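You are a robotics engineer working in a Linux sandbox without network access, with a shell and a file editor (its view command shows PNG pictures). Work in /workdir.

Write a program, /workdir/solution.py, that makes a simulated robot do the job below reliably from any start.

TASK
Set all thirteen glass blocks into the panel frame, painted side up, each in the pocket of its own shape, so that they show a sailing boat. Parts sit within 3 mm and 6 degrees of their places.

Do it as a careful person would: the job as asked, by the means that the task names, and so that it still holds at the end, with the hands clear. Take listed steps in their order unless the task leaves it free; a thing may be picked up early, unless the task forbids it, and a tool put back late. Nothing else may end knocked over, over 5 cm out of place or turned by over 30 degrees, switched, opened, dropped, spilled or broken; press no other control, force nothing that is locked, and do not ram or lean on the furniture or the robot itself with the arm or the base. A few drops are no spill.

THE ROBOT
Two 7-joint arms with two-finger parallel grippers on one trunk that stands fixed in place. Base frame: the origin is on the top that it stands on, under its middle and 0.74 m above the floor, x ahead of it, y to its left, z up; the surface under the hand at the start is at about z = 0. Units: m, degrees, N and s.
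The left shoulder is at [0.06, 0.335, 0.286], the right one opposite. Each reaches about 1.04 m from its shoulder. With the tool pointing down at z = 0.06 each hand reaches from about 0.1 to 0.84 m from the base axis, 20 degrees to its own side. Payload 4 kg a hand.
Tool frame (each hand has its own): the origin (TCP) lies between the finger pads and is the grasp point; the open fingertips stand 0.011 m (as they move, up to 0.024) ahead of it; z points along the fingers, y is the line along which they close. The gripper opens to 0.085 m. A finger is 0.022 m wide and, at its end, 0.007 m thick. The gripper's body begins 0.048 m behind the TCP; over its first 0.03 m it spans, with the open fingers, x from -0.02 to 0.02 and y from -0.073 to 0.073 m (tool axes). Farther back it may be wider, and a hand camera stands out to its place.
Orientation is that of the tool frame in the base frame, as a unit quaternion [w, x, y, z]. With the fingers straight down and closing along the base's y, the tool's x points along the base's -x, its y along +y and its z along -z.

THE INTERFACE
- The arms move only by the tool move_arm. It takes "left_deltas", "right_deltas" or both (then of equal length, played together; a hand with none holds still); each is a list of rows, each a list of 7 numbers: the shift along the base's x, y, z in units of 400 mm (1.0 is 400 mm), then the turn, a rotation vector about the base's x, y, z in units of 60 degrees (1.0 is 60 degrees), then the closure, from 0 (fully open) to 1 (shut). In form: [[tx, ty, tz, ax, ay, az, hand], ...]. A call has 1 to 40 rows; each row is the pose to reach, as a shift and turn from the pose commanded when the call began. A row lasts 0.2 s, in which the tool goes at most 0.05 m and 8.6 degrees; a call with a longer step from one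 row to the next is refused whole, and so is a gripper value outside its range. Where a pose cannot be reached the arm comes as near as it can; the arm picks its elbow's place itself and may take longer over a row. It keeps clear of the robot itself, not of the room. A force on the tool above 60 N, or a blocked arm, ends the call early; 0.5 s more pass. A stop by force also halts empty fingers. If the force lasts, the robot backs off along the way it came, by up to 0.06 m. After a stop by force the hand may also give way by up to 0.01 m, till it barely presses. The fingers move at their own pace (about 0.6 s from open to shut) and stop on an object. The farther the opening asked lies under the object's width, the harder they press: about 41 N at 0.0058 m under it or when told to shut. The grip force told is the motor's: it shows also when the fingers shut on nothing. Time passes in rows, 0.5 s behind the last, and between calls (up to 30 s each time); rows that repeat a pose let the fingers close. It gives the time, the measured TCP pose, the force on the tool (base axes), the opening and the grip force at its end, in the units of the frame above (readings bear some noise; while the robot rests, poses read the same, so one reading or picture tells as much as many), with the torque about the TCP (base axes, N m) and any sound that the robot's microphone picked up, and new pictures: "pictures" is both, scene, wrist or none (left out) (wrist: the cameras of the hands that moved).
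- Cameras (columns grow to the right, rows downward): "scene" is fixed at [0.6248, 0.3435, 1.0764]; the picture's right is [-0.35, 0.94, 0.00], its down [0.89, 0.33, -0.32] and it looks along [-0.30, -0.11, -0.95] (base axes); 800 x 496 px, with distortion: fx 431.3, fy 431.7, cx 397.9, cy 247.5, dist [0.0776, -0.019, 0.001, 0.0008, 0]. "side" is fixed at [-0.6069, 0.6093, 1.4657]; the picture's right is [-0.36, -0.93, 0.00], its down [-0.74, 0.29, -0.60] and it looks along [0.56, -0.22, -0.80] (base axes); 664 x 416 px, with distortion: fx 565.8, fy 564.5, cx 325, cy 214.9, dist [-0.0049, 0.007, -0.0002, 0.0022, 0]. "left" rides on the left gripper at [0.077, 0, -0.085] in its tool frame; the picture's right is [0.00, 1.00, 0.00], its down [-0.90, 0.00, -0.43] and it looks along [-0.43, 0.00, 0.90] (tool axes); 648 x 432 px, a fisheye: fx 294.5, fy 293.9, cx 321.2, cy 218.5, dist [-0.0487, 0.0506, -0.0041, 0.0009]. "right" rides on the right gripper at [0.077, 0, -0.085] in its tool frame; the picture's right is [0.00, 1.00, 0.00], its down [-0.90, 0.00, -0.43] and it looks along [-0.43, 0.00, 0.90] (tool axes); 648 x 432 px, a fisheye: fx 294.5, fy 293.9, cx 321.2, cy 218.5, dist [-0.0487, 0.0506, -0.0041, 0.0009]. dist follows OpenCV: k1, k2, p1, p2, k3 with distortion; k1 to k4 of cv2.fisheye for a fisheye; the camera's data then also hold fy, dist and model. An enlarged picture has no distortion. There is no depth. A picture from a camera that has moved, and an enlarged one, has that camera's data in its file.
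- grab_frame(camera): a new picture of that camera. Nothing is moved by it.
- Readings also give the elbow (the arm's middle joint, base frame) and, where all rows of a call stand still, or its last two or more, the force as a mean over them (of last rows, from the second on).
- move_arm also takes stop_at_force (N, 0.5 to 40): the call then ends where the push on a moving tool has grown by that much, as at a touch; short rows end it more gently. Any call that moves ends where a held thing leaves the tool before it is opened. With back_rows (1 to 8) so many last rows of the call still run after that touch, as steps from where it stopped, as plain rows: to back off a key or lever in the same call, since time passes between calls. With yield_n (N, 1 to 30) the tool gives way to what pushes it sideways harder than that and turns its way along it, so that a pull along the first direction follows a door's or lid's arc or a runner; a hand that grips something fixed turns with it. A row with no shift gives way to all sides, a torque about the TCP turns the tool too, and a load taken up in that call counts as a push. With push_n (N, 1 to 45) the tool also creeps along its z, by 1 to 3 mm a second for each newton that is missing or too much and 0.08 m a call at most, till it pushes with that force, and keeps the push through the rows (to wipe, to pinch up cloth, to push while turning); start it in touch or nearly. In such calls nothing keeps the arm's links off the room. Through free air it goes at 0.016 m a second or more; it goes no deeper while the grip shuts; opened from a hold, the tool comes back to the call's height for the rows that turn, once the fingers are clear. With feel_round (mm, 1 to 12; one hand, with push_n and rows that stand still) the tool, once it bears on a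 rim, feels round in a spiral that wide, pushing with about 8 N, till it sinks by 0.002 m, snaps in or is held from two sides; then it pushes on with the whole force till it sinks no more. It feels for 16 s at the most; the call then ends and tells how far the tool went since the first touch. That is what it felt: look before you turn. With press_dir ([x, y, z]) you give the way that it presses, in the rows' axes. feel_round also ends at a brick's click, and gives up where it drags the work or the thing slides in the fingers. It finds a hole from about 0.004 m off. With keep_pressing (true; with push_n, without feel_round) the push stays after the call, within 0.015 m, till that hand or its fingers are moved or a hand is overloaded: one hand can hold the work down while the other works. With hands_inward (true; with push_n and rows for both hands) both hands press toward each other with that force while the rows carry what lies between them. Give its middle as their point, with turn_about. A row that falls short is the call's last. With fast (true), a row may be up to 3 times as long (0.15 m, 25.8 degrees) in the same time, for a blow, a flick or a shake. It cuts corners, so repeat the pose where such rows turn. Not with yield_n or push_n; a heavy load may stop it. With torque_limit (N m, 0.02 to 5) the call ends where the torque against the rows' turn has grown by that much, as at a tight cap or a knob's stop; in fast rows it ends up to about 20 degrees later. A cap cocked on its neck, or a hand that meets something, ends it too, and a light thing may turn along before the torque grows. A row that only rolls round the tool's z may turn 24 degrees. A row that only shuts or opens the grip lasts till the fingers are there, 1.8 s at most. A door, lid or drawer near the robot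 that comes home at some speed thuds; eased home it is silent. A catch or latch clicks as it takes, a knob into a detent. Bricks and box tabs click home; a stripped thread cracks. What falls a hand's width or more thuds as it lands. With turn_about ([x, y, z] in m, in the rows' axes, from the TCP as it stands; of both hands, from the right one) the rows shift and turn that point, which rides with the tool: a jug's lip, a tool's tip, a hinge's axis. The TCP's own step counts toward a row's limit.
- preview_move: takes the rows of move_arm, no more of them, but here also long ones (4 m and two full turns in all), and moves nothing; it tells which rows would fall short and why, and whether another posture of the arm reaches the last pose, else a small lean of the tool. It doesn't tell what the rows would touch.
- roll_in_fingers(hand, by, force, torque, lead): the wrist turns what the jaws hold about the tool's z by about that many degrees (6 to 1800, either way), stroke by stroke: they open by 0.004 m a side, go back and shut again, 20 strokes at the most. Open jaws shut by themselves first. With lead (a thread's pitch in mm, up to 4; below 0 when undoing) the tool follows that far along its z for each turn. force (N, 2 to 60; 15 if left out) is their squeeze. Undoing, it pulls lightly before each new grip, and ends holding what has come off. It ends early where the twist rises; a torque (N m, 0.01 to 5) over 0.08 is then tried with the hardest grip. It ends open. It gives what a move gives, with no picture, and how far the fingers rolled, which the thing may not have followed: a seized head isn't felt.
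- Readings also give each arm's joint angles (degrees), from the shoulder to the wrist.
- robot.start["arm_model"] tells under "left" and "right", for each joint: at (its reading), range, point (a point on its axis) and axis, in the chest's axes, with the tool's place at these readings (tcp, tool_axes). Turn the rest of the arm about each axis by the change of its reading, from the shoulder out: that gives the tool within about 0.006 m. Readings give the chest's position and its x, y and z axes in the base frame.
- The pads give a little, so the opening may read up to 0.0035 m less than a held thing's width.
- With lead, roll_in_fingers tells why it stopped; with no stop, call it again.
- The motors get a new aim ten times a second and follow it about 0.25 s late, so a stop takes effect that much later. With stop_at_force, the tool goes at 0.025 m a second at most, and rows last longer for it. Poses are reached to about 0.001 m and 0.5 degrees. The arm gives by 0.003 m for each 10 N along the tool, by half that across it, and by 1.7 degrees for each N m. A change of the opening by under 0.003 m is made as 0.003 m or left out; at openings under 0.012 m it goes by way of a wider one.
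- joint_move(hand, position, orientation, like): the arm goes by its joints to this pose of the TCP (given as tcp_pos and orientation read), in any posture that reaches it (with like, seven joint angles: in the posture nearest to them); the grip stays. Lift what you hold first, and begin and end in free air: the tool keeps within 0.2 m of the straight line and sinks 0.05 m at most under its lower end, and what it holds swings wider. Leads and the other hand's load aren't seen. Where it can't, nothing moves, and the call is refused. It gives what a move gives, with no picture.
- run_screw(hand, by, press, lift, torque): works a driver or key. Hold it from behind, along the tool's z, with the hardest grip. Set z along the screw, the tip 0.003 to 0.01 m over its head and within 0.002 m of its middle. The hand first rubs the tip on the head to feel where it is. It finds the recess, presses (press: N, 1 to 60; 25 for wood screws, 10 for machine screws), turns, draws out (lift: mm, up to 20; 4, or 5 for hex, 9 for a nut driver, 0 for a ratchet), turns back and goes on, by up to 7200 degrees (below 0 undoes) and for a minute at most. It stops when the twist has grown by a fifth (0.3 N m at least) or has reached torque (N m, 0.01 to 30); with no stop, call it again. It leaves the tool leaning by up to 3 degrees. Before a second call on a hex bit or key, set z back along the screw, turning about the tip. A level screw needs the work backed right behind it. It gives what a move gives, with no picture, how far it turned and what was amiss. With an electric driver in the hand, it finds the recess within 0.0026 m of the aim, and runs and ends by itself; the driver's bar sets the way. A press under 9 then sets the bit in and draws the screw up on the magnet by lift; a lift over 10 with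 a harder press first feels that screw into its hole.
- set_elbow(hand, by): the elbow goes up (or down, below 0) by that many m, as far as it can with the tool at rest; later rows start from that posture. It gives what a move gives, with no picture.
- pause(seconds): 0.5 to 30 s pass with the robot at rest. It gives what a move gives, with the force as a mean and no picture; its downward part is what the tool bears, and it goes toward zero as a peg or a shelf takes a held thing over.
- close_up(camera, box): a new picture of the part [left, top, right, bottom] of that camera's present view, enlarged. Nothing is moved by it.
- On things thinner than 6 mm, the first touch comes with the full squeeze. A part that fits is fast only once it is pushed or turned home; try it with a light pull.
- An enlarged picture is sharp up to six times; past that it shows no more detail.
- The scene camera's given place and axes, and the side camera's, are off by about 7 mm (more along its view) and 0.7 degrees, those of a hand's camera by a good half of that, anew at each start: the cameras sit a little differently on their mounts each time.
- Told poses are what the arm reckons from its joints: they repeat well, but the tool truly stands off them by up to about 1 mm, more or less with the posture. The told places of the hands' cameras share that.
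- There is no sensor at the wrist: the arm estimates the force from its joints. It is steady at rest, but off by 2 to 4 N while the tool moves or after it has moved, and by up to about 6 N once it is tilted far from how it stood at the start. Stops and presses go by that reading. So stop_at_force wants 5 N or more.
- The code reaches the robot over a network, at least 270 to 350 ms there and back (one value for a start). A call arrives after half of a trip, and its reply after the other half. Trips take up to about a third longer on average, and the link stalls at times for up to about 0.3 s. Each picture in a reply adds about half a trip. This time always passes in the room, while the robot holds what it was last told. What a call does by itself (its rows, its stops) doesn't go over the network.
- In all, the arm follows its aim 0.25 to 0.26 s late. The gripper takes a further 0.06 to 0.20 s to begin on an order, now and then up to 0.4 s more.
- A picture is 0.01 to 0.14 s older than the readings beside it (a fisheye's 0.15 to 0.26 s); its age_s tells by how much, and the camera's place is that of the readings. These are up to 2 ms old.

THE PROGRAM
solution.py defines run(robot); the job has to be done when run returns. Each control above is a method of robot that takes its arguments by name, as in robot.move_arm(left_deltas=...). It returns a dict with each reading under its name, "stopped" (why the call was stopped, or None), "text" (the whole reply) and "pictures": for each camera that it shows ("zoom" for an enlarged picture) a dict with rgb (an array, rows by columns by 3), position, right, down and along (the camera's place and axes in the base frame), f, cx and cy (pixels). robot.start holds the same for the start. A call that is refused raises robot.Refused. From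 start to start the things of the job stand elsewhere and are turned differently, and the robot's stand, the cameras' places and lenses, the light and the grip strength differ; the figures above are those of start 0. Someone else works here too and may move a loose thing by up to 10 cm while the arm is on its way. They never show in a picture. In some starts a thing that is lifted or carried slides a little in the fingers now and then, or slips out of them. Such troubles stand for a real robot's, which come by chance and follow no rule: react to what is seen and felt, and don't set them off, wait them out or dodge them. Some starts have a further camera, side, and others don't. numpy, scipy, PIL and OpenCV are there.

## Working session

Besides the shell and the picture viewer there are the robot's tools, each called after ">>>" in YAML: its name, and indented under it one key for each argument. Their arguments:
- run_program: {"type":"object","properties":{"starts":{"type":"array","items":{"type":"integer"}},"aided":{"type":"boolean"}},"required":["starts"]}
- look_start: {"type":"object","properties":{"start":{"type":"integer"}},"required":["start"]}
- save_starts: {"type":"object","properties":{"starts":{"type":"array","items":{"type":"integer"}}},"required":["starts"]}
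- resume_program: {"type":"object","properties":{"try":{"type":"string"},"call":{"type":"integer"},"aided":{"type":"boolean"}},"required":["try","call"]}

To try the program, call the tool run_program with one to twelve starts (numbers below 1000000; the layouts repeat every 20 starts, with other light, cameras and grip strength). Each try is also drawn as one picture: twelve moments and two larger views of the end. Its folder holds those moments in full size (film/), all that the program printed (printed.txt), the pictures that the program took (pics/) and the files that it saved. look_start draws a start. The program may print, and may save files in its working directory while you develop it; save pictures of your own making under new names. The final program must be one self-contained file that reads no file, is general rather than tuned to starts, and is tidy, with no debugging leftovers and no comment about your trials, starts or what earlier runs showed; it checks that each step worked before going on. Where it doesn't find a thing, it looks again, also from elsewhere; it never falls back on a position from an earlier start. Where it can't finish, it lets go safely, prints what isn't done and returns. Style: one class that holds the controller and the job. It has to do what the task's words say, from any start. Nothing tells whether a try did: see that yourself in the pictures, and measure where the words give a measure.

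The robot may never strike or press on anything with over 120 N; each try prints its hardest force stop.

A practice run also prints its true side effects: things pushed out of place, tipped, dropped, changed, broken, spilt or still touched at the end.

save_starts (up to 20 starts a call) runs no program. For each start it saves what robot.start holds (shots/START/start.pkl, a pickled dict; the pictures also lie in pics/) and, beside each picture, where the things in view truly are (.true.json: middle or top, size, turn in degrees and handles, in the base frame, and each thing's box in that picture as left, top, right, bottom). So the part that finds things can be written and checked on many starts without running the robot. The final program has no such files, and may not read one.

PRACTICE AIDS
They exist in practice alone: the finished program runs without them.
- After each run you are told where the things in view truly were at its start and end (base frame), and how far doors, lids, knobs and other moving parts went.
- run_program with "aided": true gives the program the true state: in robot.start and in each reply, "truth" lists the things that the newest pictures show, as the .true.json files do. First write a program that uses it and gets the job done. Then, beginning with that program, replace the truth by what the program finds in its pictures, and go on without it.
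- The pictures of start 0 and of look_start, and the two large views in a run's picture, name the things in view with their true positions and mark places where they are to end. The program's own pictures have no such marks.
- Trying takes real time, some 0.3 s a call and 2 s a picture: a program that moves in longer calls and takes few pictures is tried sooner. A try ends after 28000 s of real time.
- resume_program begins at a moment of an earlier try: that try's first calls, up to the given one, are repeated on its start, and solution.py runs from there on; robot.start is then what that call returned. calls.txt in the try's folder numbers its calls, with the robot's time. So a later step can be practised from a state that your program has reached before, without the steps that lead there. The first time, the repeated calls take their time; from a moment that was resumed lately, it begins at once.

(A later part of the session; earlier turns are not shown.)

```bash
cd /workdir/dev; ls; wc -l p*.py hook.py x_*.py; cat p0*.py p1*.py p2*.py
```

```text
anom.py
ba.npy
ba.py
build.py
common.py
corr.pkl
drops.py
ed.py
heldset.py
hook.py
kin0.py
kin1.py
lib.py
mkset.py
p0_head.py
p1_geo.py
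p2_cam.py
p3_vis.py
p4_det.py
p5_kin.py
p6_plan.py
p7_job.py
q_any.py
rl.py
set.pkl
show.py
story.py
t.py
t_any.py
t_any2.py
t_any3.py
t_any4.py
t_br.py
t_col.py
t_crop.py
t_det.py
t_dv.py
t_exact.py
t_ff.py
t_ff2.py
t_frame.py
t_h3.py
t_held.py
t_held2.py
t_lay.py
t_paint.py
t_plan.py
t_right.py
t_set.py
t_slant.py
t_stuck.py
t_stuck2.py
t_stuck3.py
t_tab.py
t_tab2.py
t_track.py
v1
x_drop.py
x_err.py
x_probe.py
xlib.py
   15 p0_head.py
  182 p1_geo.py
   47 p2_cam.py
  236 p3_vis.py
  204 p4_det.py
  180 p5_kin.py
  252 p6_plan.py
  632 p7_job.py
   73 hook.py
   15 x_drop.py
    8 x_err.py
   21 x_probe.py
 1865 total
"""Sets thirteen glass blocks into the pockets of a panel frame.

The cameras are calibrated on the frame itself. Each block is then found, gripped by its two
parallel sides, measured in the hand over its pocket and lowered into it. A block that no arm
can carry straight to its pocket is first moved to a free place on the table.
Poses are 4 x 4 matrices in the base frame; lengths are metres and angles radians.
"""
import itertools
from types import SimpleNamespace

import cv2
import numpy as np
from scipy.optimize import least_squares, linear_sum_assignment
from scipy.spatial.transform import Rotation

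# ----------------------------------------------------------------------------- the parts

FRAME_HALF = np.array([0.113, 0.107])
FRAME_TOP = 0.015
POCKET_FLOOR = 0.007
CHAMFER_WIDTH, CHAMFER_DEPTH = 0.0015, 0.002
BLOCK_HEIGHT, PAINT_THICKNESS = 0.022, 0.0003
SEATED_TOP = POCKET_FLOOR + BLOCK_HEIGHT
# Distances from the middle line of a bar of the frame.
POCKET_INSET, BLOCK_INSET, PAINT_INSET = 0.006, 0.0065, 0.0085
# The bars' middle lines in mm: each row's lower and upper y, the lower and upper x of its
# cross bars, and the blocks between them.
PATTERN = (
    (-99, -57, ((-47, -29), (41, 27)), ("navy", "teal", "blue")),
    (-57, -11, ((-43, -63), (33, 59)), ("aqua", "red", "green")),
    (-11, 47, ((-65, -43), (3, 3), (63, 43)), ("left sky", "white", "orange", "right sky")),
    (47, 99, ((-43, -25), (9, 9)), ("pale blue", "cream", "yellow")),
)
PATTERN_HALF_WIDTH = 105
# Each paint's brightness, warmth and greenness (see `tones`), less those of the wooden table.
PAINTS = {
    "navy": (-0.62, -1.18, -0.23), "teal": (-0.34, -1.19, 0.35), "blue": (-0.41, -1.31, -0.07),
    "aqua": (-0.08, -0.89, 0.18), "red": (-0.61, 0.64, -0.48), "green": (-0.25, -0.61, 0.39),
    "left sky": (0.10, -0.77, 0.01), "white": (0.32, -0.35, -0.05), "orange": (-0.27, 0.73, -0.11),
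    "right sky": (-0.01, -0.93, 0.01), "pale blue": (0.14, -0.68, -0.01), "cream": (0.21, -0.18, 0.0),
    "yellow": (-0.17, 0.82, 0.35),
}


# ----------------------------------------------------------------------------- geometry

def pose(position=(0, 0, 0), turn=(0, 0, 0)):
    """The pose with that position and rotation vector."""
    result = np.eye(4)
    result[:3, :3] = cv2.Rodrigues(np.asarray(turn, float))[0]
    result[:3, 3] = position
    return result


def flat_pose(x, y, z, yaw):
    return pose((x, y, z), (0, 0, yaw))


def inverse(a):
    result = np.eye(4)
    result[:3, :3] = a[:3, :3].T
    result[:3, 3] = -a[:3, 3] @ a[:3, :3]
    return result


def apply(a, points):
    return np.asarray(points) @ a[:3, :3].T + a[:3, 3]


def shifted(a, shift):
    result = a.copy()
    result[:3, 3] += shift
    return result


def turn_of(a):
    return Rotation.from_matrix(a[..., :3, :3]).as_rotvec()


def twist_of(a):
    """Position and rotation vector of a pose, as six numbers."""
    return np.r_[a[:3, 3], turn_of(a)]


def yaw_of(a):
    return np.arctan2(a[1, 0] - a[0, 1], a[0, 0] + a[1, 1])


def tilt_of(a):
    return np.arccos(np.clip(a[2, 2], -1, 1))


def is_level(a):
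    return tilt_of(a) < np.radians(4)


def levelled(a, z):
    return flat_pose(a[0, 3], a[1, 3], z, yaw_of(a))


def raised(a, by):
    return shifted(a, (0, 0, by))


def apart(a, b):
    """The distance between two poses, seen from above."""
    return np.linalg.norm(a[:2, 3] - b[:2, 3])


def is_near(a, b, distance, degrees):
    twist = twist_of(inverse(a) @ b)
    return np.linalg.norm(twist[:3]) < distance and np.linalg.norm(twist[3:]) < np.radians(degrees)


def wrap(angle):
    return (angle + np.pi) % (2 * np.pi) - np.pi


def at_height(points, z):
    return np.column_stack([points, np.full(len(points), z)])


def inward_normals(polygon):
    edges = np.roll(polygon, -1, 0) - polygon
    return np.column_stack([-edges[:, 1], edges[:, 0]]) / np.linalg.norm(edges, axis=1)[:, None]


def inset(polygon, by):
    """A convex, anticlockwise polygon with every side moved inward."""
    after = inward_normals(polygon)
    before = np.roll(after, 1, 0)
    return polygon + by * (before + after) / (1 + (before * after).sum(1))[:, None]


def depth_inside(polygon, points):
    """How far points lie inside a convex, anticlockwise polygon; negative outside."""
    normals = inward_normals(polygon)
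    return (points[..., :2] @ normals.T - (normals * polygon).sum(1)).min(-1)


def outline(polygon, spacing, margin):
    """Points along a polygon's sides, with their inward normals and the numbers of their sides."""
    points, normals, sides = [], [], []
    for side, (a, b, normal) in enumerate(zip(polygon, np.roll(polygon, -1, 0), inward_normals(polygon))):
        length = np.linalg.norm(b - a)
        along = np.linspace(margin, length - margin, max(3, round(length / spacing)))
        points.append(a + along[:, None] / length * (b - a))
        normals.append(np.tile(normal, (len(along), 1)))
        sides.append(np.full(len(along), side))
    return np.vstack(points), np.vstack(normals), np.concatenate(sides)


def prism(polygon, low, high):
    return np.vstack([at_height(polygon, low), at_height(polygon, high)])


def lowest(poses, corners):
    """The height of a body's lowest corner in one or many poses."""
    return (poses[..., 2, :3] @ corners.T).min(-1) + poses[..., 2, 3]


def footprint(place, corners):
    """A convex body as seen from above: its outline and the height of its top."""
    corners = apply(place, corners)
    return cv2.convexHull(corners[:, :2].astype(np.float32))[:, 0].astype(float), corners[:, 2].max()


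def ring(middle, radius):
    angles = np.radians(np.arange(0, 360, 30))
    return middle + radius * at_height(np.column_stack([np.cos(angles), np.sin(angles)]), 0)


def make_shapes():
    """Each block's outlines. Its own frame lies in the middle of its painted top, x along its row."""
    shapes = {}
    for row, (low, high, bars, names) in enumerate(PATTERN):
        bars = [(-PATTERN_HALF_WIDTH,) * 2, *bars, (PATTERN_HALF_WIDTH,) * 2]
        for name, left, right in zip(names, bars, bars[1:]):
            cell = np.array([(left[0], low), (right[0], low), (right[1], high), (left[1], high)]) / 1000
            body = inset(cell, BLOCK_INSET)
            middle = body.mean(0)
            shapes[name] = SimpleNamespace(
                name=name, row=row, body=body - middle, paint=inset(cell, PAINT_INSET) - middle,
                corners=prism(body - middle, -BLOCK_HEIGHT, 0), width=np.ptp(body[:, 1]),
                normals=np.vstack([at_height(-inward_normals(body), 0), (0, 0, -1), (0, 0, 1)]),
                radius=np.linalg.norm(body - middle, axis=1).max(), pocket=inset(cell, POCKET_INSET),
                tone=np.array(PAINTS[name]), seat=pose((*middle, SEATED_TOP - FRAME_TOP)),
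                symmetries=(0, np.pi) if left[0] == left[1] and right[0] == right[1] else (0,))
    return shapes


SHAPES = make_shapes()
BLOCK_MIDDLE = pose((0, 0, -BLOCK_HEIGHT / 2))
# The frame's own frame lies in the middle of its top.
FRAME_OUTLINE = FRAME_HALF * [(-1, -1), (1, -1), (1, 1), (-1, 1)]
FRAME_CORNERS = prism(FRAME_OUTLINE, -FRAME_TOP, 0)


# ----------------------------------------------------------------------------- cameras

def told_pose(picture):
    result = np.eye(4)
    axes = np.column_stack([picture["right"], picture["down"], picture["along"]])
    result[:3, :3] = Rotation.from_matrix(axes).as_matrix()
    result[:3, 3] = picture["position"]
    return result


def lens_of(picture):
    return SimpleNamespace(
        focus=np.array([picture["f"], picture.get("fy", picture["f"])]),
        centre=np.array([picture["cx"], picture["cy"]]), size=np.array(picture["rgb"].shape[1::-1]),
        dist=np.array(picture.get("dist", np.zeros(5)), float), fisheye=picture.get("model") == "fisheye")


def to_pixels(lens, points):
    """Pixels of points given in the camera's frame."""
    x, y, z = np.moveaxis(points, -1, 0)
    k = lens.dist
    if lens.fisheye:
        radius = np.hypot(x, y) + 1e-12
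        angle = np.minimum(np.arctan2(radius, z), 1.5)
        square = angle * angle
        scale = angle * (1 + square * (k[0] + square * (k[1] + square * (k[2] + square * k[3])))) / radius
        x, y = x * scale, y * scale
    else:
        z = np.maximum(z, 1e-3)
        x, y = x / z, y / z
        if k.any():
            square = np.minimum(x * x + y * y, 2)
            scale = 1 + square * (k[0] + square * (k[1] + square * k[4]))
            x, y = (x * scale + 2 * k[2] * x * y + k[3] * (square + 2 * x * x),
                    y * scale + 2 * k[3] * x * y + k[2] * (square + 2 * y * y))
    return np.stack([x, y], -1) * lens.focus + lens.centre


def project(view, points):
    return to_pixels(view.lens, apply(inverse(view.pose), points))


def sample(image, pixels):
    pixels = np.clip(pixels, -100, 5000).astype(np.float32)
    return cv2.remap(image, pixels[..., 0], pixels[..., 1], cv2.INTER_LINEAR)
```

```bash
cd /workdir/dev; cat p3*.py
```

```text
# ----------------------------------------------------------------------------- vision

def make_view(picture, correction):
    """A picture with its corrected camera pose, and its colours as logarithms."""
    rgb = np.asarray(picture["rgb"], np.float32)
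    view = SimpleNamespace(lens=lens_of(picture), told=told_pose(picture), rgb=rgb, wood=None)
    view.pose = view.told @ correction
    view.log = np.log(cv2.GaussianBlur(rgb, (0, 0), 0.7) + 8)
    view.open = np.ones(rgb.shape[:2], np.uint8)
    if view.lens.fisheye:
        view.open = cv2.erode((rgb.max(2) > 3).astype(np.uint8), np.ones((5, 5), np.uint8))
    return view


def hide(view, corners, margin=3):
    """Marks the part of a view that a convex body covers."""
    local = apply(inverse(view.pose), corners)
    if view.lens.fisheye:
        local = ((local[:, None] + local[None]) / 2).reshape(-1, 3)
    local = local[local[:, 2] > 0.005]
    if len(local) >= 3:
        hull = cv2.convexHull(np.clip(to_pixels(view.lens, local), -9000, 9000).astype(np.int32))
        cv2.fillConvexPoly(view.open, hull, 0)
        cv2.polylines(view.open, [hull], True, 0, 2 * margin)


def copy_of(view):
    return SimpleNamespace(**{**vars(view), "open": view.open.copy()})


def is_open(view, pixels):
    return sample(view.open, np.atleast_2d(pixels)[None] if pixels.ndim < 3 else pixels) > 0


def top_view(view, low, high, z, step):
    """The view's colours as seen from above on a level plane. Rows run along y, columns along x."""
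    xs, ys = np.arange(low[0], high[0], step), np.arange(low[1], high[1], step)
    grid = np.stack([*np.meshgrid(xs, ys), np.full((len(ys), len(xs)), z)], -1).astype(np.float32)
    local = apply(inverse(view.pose).astype(np.float32), grid)
    pixels = to_pixels(view.lens, local)
    seen = (local[..., 2] > 0.3 * np.linalg.norm(local, axis=-1)) & (sample(view.open, pixels) > 0)
    seen &= ((pixels > 1) & (pixels < view.lens.size - 2)).all(-1)
    return SimpleNamespace(log=sample(view.log, pixels), seen=seen, low=np.asarray(low), step=step, z=z,
                           grid=grid)


def tones(log):
    """Brightness, warmth and greenness of logarithmic colours."""
    red, green, blue = np.moveaxis(log, -1, 0)
    return np.stack([(red + green + blue) / 3, red - blue, green - (red + blue) / 2], -1)


def wood_tone(view):
    """The tones of the table in a view, or None where it shows too little of it."""
    colours = tones(view.log[::4, ::4][view.open[::4, ::4] > 0])
    colours = colours[(colours[:, 0] > 4) & (colours[:, 1] > 0.2) & (colours[:, 1] < 1.1)
                      & (np.abs(colours[:, 2] - 0.05) < 0.2)]
    if len(colours) < 300:
        return None
    warm = np.percentile(colours[:, 1], 80)
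    return np.median(colours[np.abs(colours[:, 1] - warm) < 0.1], 0)


def fill(image, polygon, value):
    cv2.fillConvexPoly(image, np.round(polygon * 16).astype(np.int32), value, cv2.LINE_8, 4)


def turned(polygon, angle):
    return polygon @ np.array([[np.cos(angle), np.sin(angle)], [-np.sin(angle), np.cos(angle)]])


def best_match(image, top, draw, radius, angles):
    """Where a drawn pattern answers best in a top view: its score and its pose."""
    half = int(radius / top.step) + 2
    padded = cv2.copyMakeBorder(image, half, half, half, half, cv2.BORDER_CONSTANT, value=0)
    best = (-np.inf, None)
    for angle in angles:
        pattern = np.zeros((2 * half + 1,) * 2, np.float32)
        draw(pattern, lambda polygon: turned(polygon, angle) / top.step + half)
        for part in (pattern > 0, pattern < 0):
            pattern[part] /= np.abs(pattern[part]).sum()
        _, score, _, place = cv2.minMaxLoc(cv2.matchTemplate(padded, pattern, cv2.TM_CCORR))
        if score > best[0]:
            best = (score, flat_pose(*(top.low + np.array(place) * top.step), top.z, angle))
    return best


def search_frame(view, low, high, angles):
    """The frame's rough pose in a view, from its dark lattice, and how well it stands out (0 to 1)."""
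    def draw(pattern, place):
        fill(pattern, place(inset(FRAME_OUTLINE, -0.012)), -1)
        fill(pattern, place(inset(FRAME_OUTLINE, 0.002)), 1)
        for shape in SHAPES.values():
            fill(pattern, place(inset(shape.pocket, 0.002)), -1)

    top = top_view(view, low, high, FRAME_TOP, 0.004)
    dark = np.clip((view.wood[0] - 0.45 - tones(top.log)[..., 0]) / 0.4, 0, 1) - 0.5
    return best_match((dark * top.seen).astype(np.float32), top, draw, 0.18, angles)


def find_edges(view, pixels, across, reach, by_colour):
    """The sharpest step to a brighter or an even colour along each direction: its offset and its strength."""
    steps = np.arange(-reach - 1.5, reach + 1.6, 0.5)
    along = across[:, ::-1] * [1, -1]
    line = pixels[:, None] + across[:, None] * steps[:, None]
    colours = sum(sample(view.rgb, line + along[:, None] * side) for side in (-2, -1, 0, 1, 2)) / 5
    profile = colours.mean(2)
    if by_colour:
        inner = colours[:, -3:].mean(1, keepdims=True)
        profile = -np.linalg.norm(colours - inner, axis=2)
        if reach > 2.5:
            # Whatever lies beyond the first clear change of colour does not count.
            profile = np.maximum(profile, -0.2 * (inner.max(2) + 20))
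            profile = np.minimum.accumulate(profile[:, ::-1], axis=1)[:, ::-1]
    profile = cv2.GaussianBlur(np.ascontiguousarray(profile), (5, 1), 1.0)
    slope = profile[:, 2:] - profile[:, :-2]
    steps = steps[1:-1]
    rows = np.arange(len(slope))
    peak = (slope * (1 - 0.4 * (steps / steps[-1]) ** 2))[:, 1:-1].argmax(1) + 1
    before, at, after = slope[rows, peak - 1], slope[rows, peak], slope[rows, peak + 1]
    offset = steps[peak] + 0.25 * np.clip((before - after) / np.minimum(before - 2 * at + after, -1e-6), -2, 2)
    return offset, np.where((peak > 1) & (peak < len(steps) - 2), at, 0)


def fit_edges(view, start, edges, spread, reach, contrast, by_colour=False):
    """Refines a thing's pose on edges that get brighter along their normals.

    `edges` gives points, normals, group numbers and leeways in the thing's frame for a camera
    position there. `spread` is how far the pose may plausibly lie from `start`, as a twist.
    """
    to_camera, current, spread = inverse(view.pose), start, np.asarray(spread, float)
    fit = SimpleNamespace(pose=start, support=0.0, count=0, error=np.inf, groups={})
    for fraction in (1, 0.7, 0.4, 0.2, 0):
        relative = to_camera @ current
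        points, normals, groups, leeway = edges(inverse(relative)[:3, 3])
        pixels, stepped, beside = (to_pixels(view.lens, apply(relative, points + 1e-3 * shift))
                                   for shift in (0, normals, np.cross(normals, (0, 0, 1))))
        across = (beside - pixels)[:, ::-1] * [1, -1]
        across /= np.linalg.norm(across, axis=1)[:, None] + 1e-9
        scale = ((stepped - pixels) * across).sum(1) * 1e3
        across *= np.where(scale < 0, -1, 1)[:, None]
        keep = ((pixels > 4) & (pixels < view.lens.size - 5)).all(1) & is_open(view, pixels)[0]
        if keep.sum() < 12:
            return fit
        points, pixels, across, groups = points[keep], pixels[keep], across[keep], groups[keep]
        window = float(np.clip(fraction * reach * np.median(np.abs(scale[keep])), 2, 40))
        leeway = np.abs(leeway * scale)[keep]
        stride = across * (1 + leeway / window)[:, None]
        offset, strength = find_edges(view, pixels, stride, window, by_colour)
        found, clear = pixels + stride * offset[:, None], strength > contrast
        tolerance = max(0.5, window / 5) + leeway
        for _ in range(3):
            relative = to_camera @ current
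            pixels = to_pixels(view.lens, apply(relative, points))
            miss = ((found - pixels) * across).sum(1)
            nudges = np.concatenate([np.broadcast_to(np.eye(3)[:, None], (3, len(points), 3)),
                                     np.cross(np.eye(3)[:, None], points)]) * 1e-5
            slopes = ((to_pixels(view.lens, apply(relative, points + nudges)) - pixels) * across).sum(-1) * 1e5
            trust = clear / (1 + (miss / tolerance) ** 2) / (2 * tolerance) ** 2
            step = np.linalg.solve((slopes * trust) @ slopes.T + np.diag(spread ** -2),
                                   slopes @ (trust * miss) - twist_of(inverse(start) @ current) / spread ** 2)
            current = current @ pose(step[:3], step[3:])
    miss = np.maximum(np.abs(miss) - leeway, 0)
    good = clear & (miss < 0.9)
    return SimpleNamespace(
        pose=current, support=good.mean(), count=int(good.sum()),
        error=np.sqrt(np.mean(miss[good] ** 2)) if good.any() else np.inf,
        groups={int(group): float(good[groups == group].mean()) for group in np.unique(groups)})


def fit_frame(view, start, spread, reach, filled=()):
    """The frame's pose from the rims of its empty pockets and from its outer edges."""
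    rim = outline(FRAME_OUTLINE, 0.004, 0.006)
    pockets = [outline(shape.pocket, 0.003, 0.004) for name, shape in SHAPES.items() if name not in filled]
    view = copy_of(view)
    for name in filled:
        hide(view, apply(start @ SHAPES[name].seat, prism(inset(SHAPES[name].body, -0.001), -0.014, 0)))

    def edges(camera):
        averted = ((camera[:2] - rim[0]) * rim[1]).sum(1) > 0
        parts = [(at_height(rim[0], 0)[averted], at_height(-rim[1], 0)[averted], rim[2][averted],
                  np.zeros(averted.sum()))]
        for points, normals, sides in pockets:
            slant = ((camera[:2] - points) * normals).sum(1) / camera[2]
            at_top = slant < -CHAMFER_WIDTH / CHAMFER_DEPTH
            # Seen at a grazing angle, a pocket's wall is as bright as its floor.
            high, low = (np.where(slant > limit, POCKET_FLOOR - FRAME_TOP, -CHAMFER_DEPTH * ~at_top)
                         for limit in (0.25, 0.15))
            points = np.column_stack([points - CHAMFER_WIDTH * normals * at_top[:, None], (high + low) / 2])
            parts.append((points, at_height(normals, 0), sides + 4, (high - low) / 2 * slant))
        return [np.concatenate(part) for part in zip(*parts)]

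    return fit_edges(view, start, edges, spread, reach, contrast=8)


def fit_paint(view, shape, start, spread, reach):
    """A block's pose from the edges of its paint."""
    points, normals, sides = outline(shape.paint, 0.0015, 0.002)

    def edges(camera):
        slant = ((camera[:2] - points) * normals).sum(1) / camera[2]
        # Seen flatly, a far edge blends into the glass rim behind it, and a near one shows its thickness.
        rim = 0.0006 * (slant > 0.4)
        return (np.column_stack([points - rim[:, None] * normals, -PAINT_THICKNESS * (slant < 0)]),
                at_height(normals, 0), sides, rim + PAINT_THICKNESS / 2 * np.maximum(-slant - 0.4, 0))

    return fit_edges(view, start, edges, spread, reach, contrast=5, by_colour=True)


def is_firm(fit):
    """Whether a fit of the frame rests on edges both along and across its rows."""
    along, across = ([part for group, part in fit.groups.items() if group % 2 == odd] for odd in (0, 1))
    return fit.support > 0.5 and max(along, default=0) > 0.45 and max(across, default=0) > 0.45


def is_whole(fit, weakest=0.5):
    """Whether a fit of a block has found all four edges of its paint, the weakest along this share of its length."""
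    return len(fit.groups) == 4 and min(fit.groups.values()) > weakest and fit.support > 0.55 + weakest / 2


def solve_mount(sights, frame):
    """A hand camera's correction and the frame's pose, from sights of it, and the worst sight's miss (1 is usual).

    A sight is the camera's told pose and the frame's pose as seen from the camera.
    """
    def unpack(numbers):
        return pose(numbers[:3], numbers[3:6]), levelled(frame, FRAME_TOP) @ flat_pose(*numbers[6:8], 0, numbers[8])

    def misses(numbers):
        correction, place = unpack(numbers)
        seen = [twist_of(inverse(place) @ told @ correction @ local) for told, local in sights]
        return np.r_[(seen / np.repeat((3e-4, 2e-3), 3)).ravel(), numbers / np.repeat((0.003, 0.008, 0.02), 3)]

    best = least_squares(misses, np.zeros(9), x_scale=1e-3)
    return *unpack(best.x), np.abs(best.fun[:-9]).max()
```

```bash
cd /workdir/dev; cat p4*.py
```

```text
def colour_gap(colours, tone, brightness=0.3):
    """The squared distance of colours from a paint's tone, in units of its usual scatter."""
    strength = np.hypot(tone[1], tone[2])
    spread = np.array([brightness, 0.04 + 0.1 * strength, 0.03 + 0.05 * strength], np.float32)
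    return (((colours - tone.astype(np.float32)) / spread) ** 2).sum(-1)


def search_blocks(view, names, low, high, z=BLOCK_HEIGHT, step=0.002):
    """Rough sightings of level painted tops at one height: each a name, a pose and a score (0 to 1)."""
    top = top_view(view, low, high, z, step)
    colours = tones(top.log) - view.wood.astype(np.float32)
    core, sightings = 2 * round(0.007 / step) + 1, []
    for name in names:
        shape = SHAPES[name]
        like = np.exp(-colour_gap(colours, shape.tone) / 8) * top.seen
        wide = 2 * round((shape.radius + 0.02) / step) + 1
        inner = cv2.blur(like, (core, core))
        answer = (inner - cv2.blur(like, (wide, wide))) * (inner > 0.45)
        for _ in range(3):
            _, height, _, place = cv2.minMaxLoc(answer)
            if height < 0.25:
                break
            cv2.circle(answer, place, round(1.5 * shape.radius / step), 0, -1)
            sightings.append(match_block(top, colours, shape, np.array(place), core // 2))
    return [sighting for sighting in sightings if sighting.score > 0.3]


def match_block(top, colours, shape, place, core):
    """Lays a shape over the patch of even colour around one place of a top view."""
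    def around(half):
        first = np.maximum(place - half, 0)
        return first, np.s_[first[1]:place[1] + half + 1, first[0]:place[0] + half + 1]

    def draw(pattern, placed):
        fill(pattern, placed(inset(shape.paint, -0.008)), -1)
        fill(pattern, placed(inset(shape.paint, -0.4 * top.step)), 0)
        fill(pattern, placed(inset(shape.paint, 0.6 * top.step)), 1)

    tone = np.median(colours[around(core)[1]].reshape(-1, 3), 0)
    first, window = around(round((2 * shape.radius + 0.01) / top.step))
    like = np.exp(-colour_gap(colours[window], tone, brightness=0.1) / 12)
    like = ((like - 0.5) * top.seen[window]).astype(np.float32)
    patch = SimpleNamespace(low=top.low + first * top.step, step=top.step, z=top.z)
    radius = shape.radius + 0.01
    _, rough = best_match(like, patch, draw, radius, np.radians(np.arange(0, 360, 7.5)))
    score, found = best_match(like, patch, draw, radius, yaw_of(rough) + np.radians([-5, -2.5, 0, 2.5, 5]))
    return SimpleNamespace(name=shape.name, pose=found, score=score - 0.02 * colour_gap(tone, shape.tone))


def share_out(sightings, names):
    """Gives each name the pose of one sighting, so that no place has two names and the scores are highest."""
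    spots = []
    for sighting in sorted(sightings, key=lambda each: -each.score):
        spot = next((spot for spot in spots if apart(spot[0].pose, sighting.pose) < 0.028), None)
        if spot is None:
            spots.append([sighting])
        elif all(each.name != sighting.name for each in spot):
            spot.append(sighting)
    best = {(names.index(each.name), column): each for column, spot in enumerate(spots) for each in spot}
    gains = np.zeros((len(names), len(spots)))
    for cell, sighting in best.items():
        gains[cell] = max(sighting.score - 0.45, 0)
    return {best[cell].name: best[cell].pose
            for cell in zip(*linear_sum_assignment(gains, maximize=True)) if gains[cell] > 0}


def spot_frame(view, middle, radius, angles, filled=()):
    """The best fit of the frame near a point, guessed from its lattice and from the blocks set in it."""
    low, high = middle[:2] - radius - 0.16, middle[:2] + radius + 0.16
    guesses = [search_frame(view, low, high, angles)[1]]
    seen = sorted(search_blocks(view, filled, low, high, SEATED_TOP), key=lambda each: -each.score)
    guesses += [each.pose @ inverse(SHAPES[each.name].seat) for each in seen[:5]]
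    fits = [fit_frame(view, guess, (0.01, 0.01, 0.006, 0.01, 0.01, 0.06), 0.008, filled) for guess in guesses]
    return max(fits, key=lambda fit: fit.support * fit.count)


def fit_resting(view, shape, guess):
    """The exact pose of a block that lies about as guessed, or None."""
    fit = fit_paint(view, shape, guess, (0.004, 0.004, 0.001, 0.008, 0.008, 0.1), 0.003)
    same_plane = abs(fit.pose[2, 3] - guess[2, 3]) < 0.0025 and fit.pose[:3, 2] @ guess[:3, 2] > 0.998
    return fit.pose if is_whole(fit, 0.25) and same_plane else None


def fit_held(view, shape, guess):
    """The exact pose of a block between the fingers, where it may have slid or swung, or None."""
    view = copy_of(view)
    view.open[:] = 1
    slides = itertools.product((0, -0.006, 0.006), (0, -0.005), np.radians([0, -12, 12, -25, 25, -40, 40]))
    for along, down, swing in sorted(slides, key=lambda slide: np.abs(slide) @ (1, 1, 0.03)):
        start = guess @ pose((along, 0, down - 0.005), (0, swing, 0)) @ pose((0, 0, 0.005))
        fit = fit_paint(view, shape, start, (0.004, 0.0015, 0.004, 0.02, 0.15, 0.02), 0.004)
        if is_whole(fit):
            return fit.pose
    # A finger's shadow can wipe out an edge. The others suffice for a block that has hardly moved.
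    fit = fit_paint(view, shape, guess, (0.002, 0.001, 0.0005, 0.006, 0.012, 0.006), 0.004)
    return fit.pose if fit.support > 0.55 and sum(part > 0.4 for part in fit.groups.values()) >= 3 else None


# ----------------------------------------------------------------------------- tumbled blocks

EDGE_WAYS = 12
# The edges of a block and of its paint: the corners that each joins, and the faces that meet in it.
EDGE_ENDS, EDGE_FACES = np.array(
    [((first + i, first + (i + 1) % 4), faces)
     for i in range(4) for first, faces in ((0, (i, 4)), (4, (i, 5)), (8, (5, 5)))]
    + [((i, i + 4), (i, (i - 1) % 4)) for i in range(4)]).swapaxes(0, 1)
# How much an edge counts when none, one or both of its faces are turned to the camera.
EDGE_WEIGHTS = np.where(EDGE_ENDS[:, :1] < 8, (0, 1, 0.5), (0.25, 0, 0.7))


def edge_scorer(view, shape, blur):
    """A function that tells how well a block's edges lie on those of an enlarged view, for many poses at once."""
    dx, dy = (cv2.Sobel(cv2.GaussianBlur(view.log, (0, 0), 0.8), -1, *order) for order in ((1, 0), (0, 1)))
    xx, xy, yy = (cv2.GaussianBlur((a * b).sum(2), (0, 0), 0.8) for a, b in ((dx, dx), (dx, dy), (dy, dy)))
    slope = np.sqrt(xx - yy + 2j * xy)
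    slope *= 10 / max(np.median(np.abs(slope)), 0.01)
    plain = cv2.Canny(slope.real.astype(np.int16), slope.imag.astype(np.int16), 25, 45, L2gradient=True) == 0
    ways, scale = np.angle(slope * 1j) / np.pi * EDGE_WAYS, view.lens.focus[0] / view.pose[2, 3]
    answers = np.zeros((EDGE_WAYS, *plain.shape), np.float32)
    for way, answer in enumerate(answers):
        distance = cv2.distanceTransform(np.uint8(plain | ((ways - way + 1) % EDGE_WAYS > 2)), cv2.DIST_L2, 3)
        near = np.maximum(1 - (np.minimum(distance, 1000) / float(blur * scale)) ** 2, 0)
        # Among many edges, lying near one means little.
        near -= 0.7 * cv2.blur(near, (int((0.012 + 2 * blur) * scale),) * 2)
        answer[1:-1, 1:-1] = (near * view.open)[1:-1, 1:-1]
    marks = np.vstack([shape.corners, at_height(shape.paint, 0)])

    def scores(poses):
        local = inverse(view.pose) @ poses
        turns = local[:, :3, :3].swapaxes(1, 2)
        corners = marks @ turns + local[:, None, :3, 3]
        facing = ((shape.normals @ turns) * corners[:, [0, 1, 2, 3, 0, 4]]).sum(2) < 0
        start, end = np.moveaxis(to_pixels(view.lens, corners).astype(np.float32)[:, EDGE_ENDS], 2, 0)
        line = end - start
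        weight = (EDGE_WEIGHTS[np.arange(len(EDGE_ENDS)), facing[:, EDGE_FACES].sum(2)]
                  * np.minimum(np.linalg.norm(line, axis=2), 0.025 * scale))
        way = np.round(np.arctan2(line[..., 1], line[..., 0]) / np.pi * EDGE_WAYS).astype(int) % EDGE_WAYS
        pixels = [np.clip(start + part * line + 0.5, 0, view.lens.size - 1).astype(int)
                  for part in (0.125, 0.375, 0.625, 0.875)]
        answer = np.mean([answers[way, each[..., 1], each[..., 0]] for each in pixels], 0)
        return (answer * weight).sum(1) / weight.sum(1)

    return scores


def about_middle(turns, shifts=0):
    """Changes of a block's pose that turn it about its middle and shift it."""
    changes = np.tile(np.eye(4), (len(turns), 1, 1))
    changes[:, :3, :3], changes[:, :3, 3] = turns.as_matrix(), shifts
    return BLOCK_MIDDLE @ changes @ inverse(BLOCK_MIDDLE)


def quarter_turned(poses, count):
    """The first poses that lie apart from each other, each turned in all the ways in which a box looks alike."""
    middles, chosen = (poses @ BLOCK_MIDDLE)[:, :3, 3], []
    marks = np.hstack([middles, 0.02 * poses[:, :3, 0], 0.02 * poses[:, :3, 2]])
    while len(poses) and len(chosen) < count:
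        chosen.append(poses[0] @ about_middle(Rotation.create_group("O")))
        others = np.linalg.norm(marks - marks[0], axis=1) > 0.015
        poses, marks = poses[others], marks[others]
    return chosen


def fit_tumbled(views, shape, point, radius, others):
    """The pose of a block that lies near a point in any attitude, clear of some other blocks, or None.

    Random poses climb towards the edges in several views, which are blurred less and less.
    """
    def score(trials):
        low, middles = lowest(trials, shape.corners), (trials @ BLOCK_MIDDLE)[:, :3, 3]
        clash = np.maximum(np.abs(low - SEATED_TOP / 2) - SEATED_TOP / 2 - 0.002, 0) + sum(
            np.maximum(0.024 - np.linalg.norm(middles - (other @ BLOCK_MIDDLE)[:3, 3], axis=1), 0) for other in others)
        return np.mean([scorer(trials) for scorer in scorers], 0) - 50 * clash

    def scattered(count):
        middles = random.uniform((-radius, -radius, 0.011), (radius, radius, 0.045), (count, 3)) + (*point[:2], 0)
        trials = about_middle(Rotation.random(count, random), middles - BLOCK_MIDDLE[:3, 3])
        trials[:, 2, 3] -= np.minimum(lowest(trials, shape.corners), 0)
        return trials[np.argsort(-score(trials))[:count // 50]]

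    random, poses = np.random.default_rng(0), None
    for blur, kept, flipped, rounds in ((0.007, 0, 0, 12), (0.004, 2500, 30, 25), (0.002, 400, 15, 40), (0.001, 200, 0, 60)):
        scorers = [edge_scorer(view, shape, blur) for view in views]
        if poses is None:
            poses = np.concatenate([scattered(10000) for _ in range(90)])
        else:
            poses = poses[np.argsort(-score(poses))[:kept]]
            poses = np.concatenate([poses, *2 * quarter_turned(poses, flipped)])
        scores = score(poses)
        for _ in range(rounds):
            turns, shifts = 0.7 * blur * random.normal(size=(2, len(poses), 3)) * random.random((len(poses), 1))
            trials = poses @ about_middle(Rotation.from_rotvec(turns / 0.02), shifts)
            gains = score(trials)
            poses[gains > scores], scores = trials[gains > scores], np.maximum(gains, scores)
    return poses[scores.argmax()] if scores.max() > 0.42 else None


def refit_tumbled(view, shape, guess):
    """The exact place of a block that still lies in its guessed attitude, or None."""
    steps = np.arange(-0.005, 0.0051, 0.0005)
    poses = np.array([shifted(guess, (x, y, 0)) for x, y in itertools.product(steps, steps)])
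    scores = edge_scorer(view, shape, 0.0015)(poses)
    return poses[scores.argmax()] if scores.max() > 0.35 else None
```

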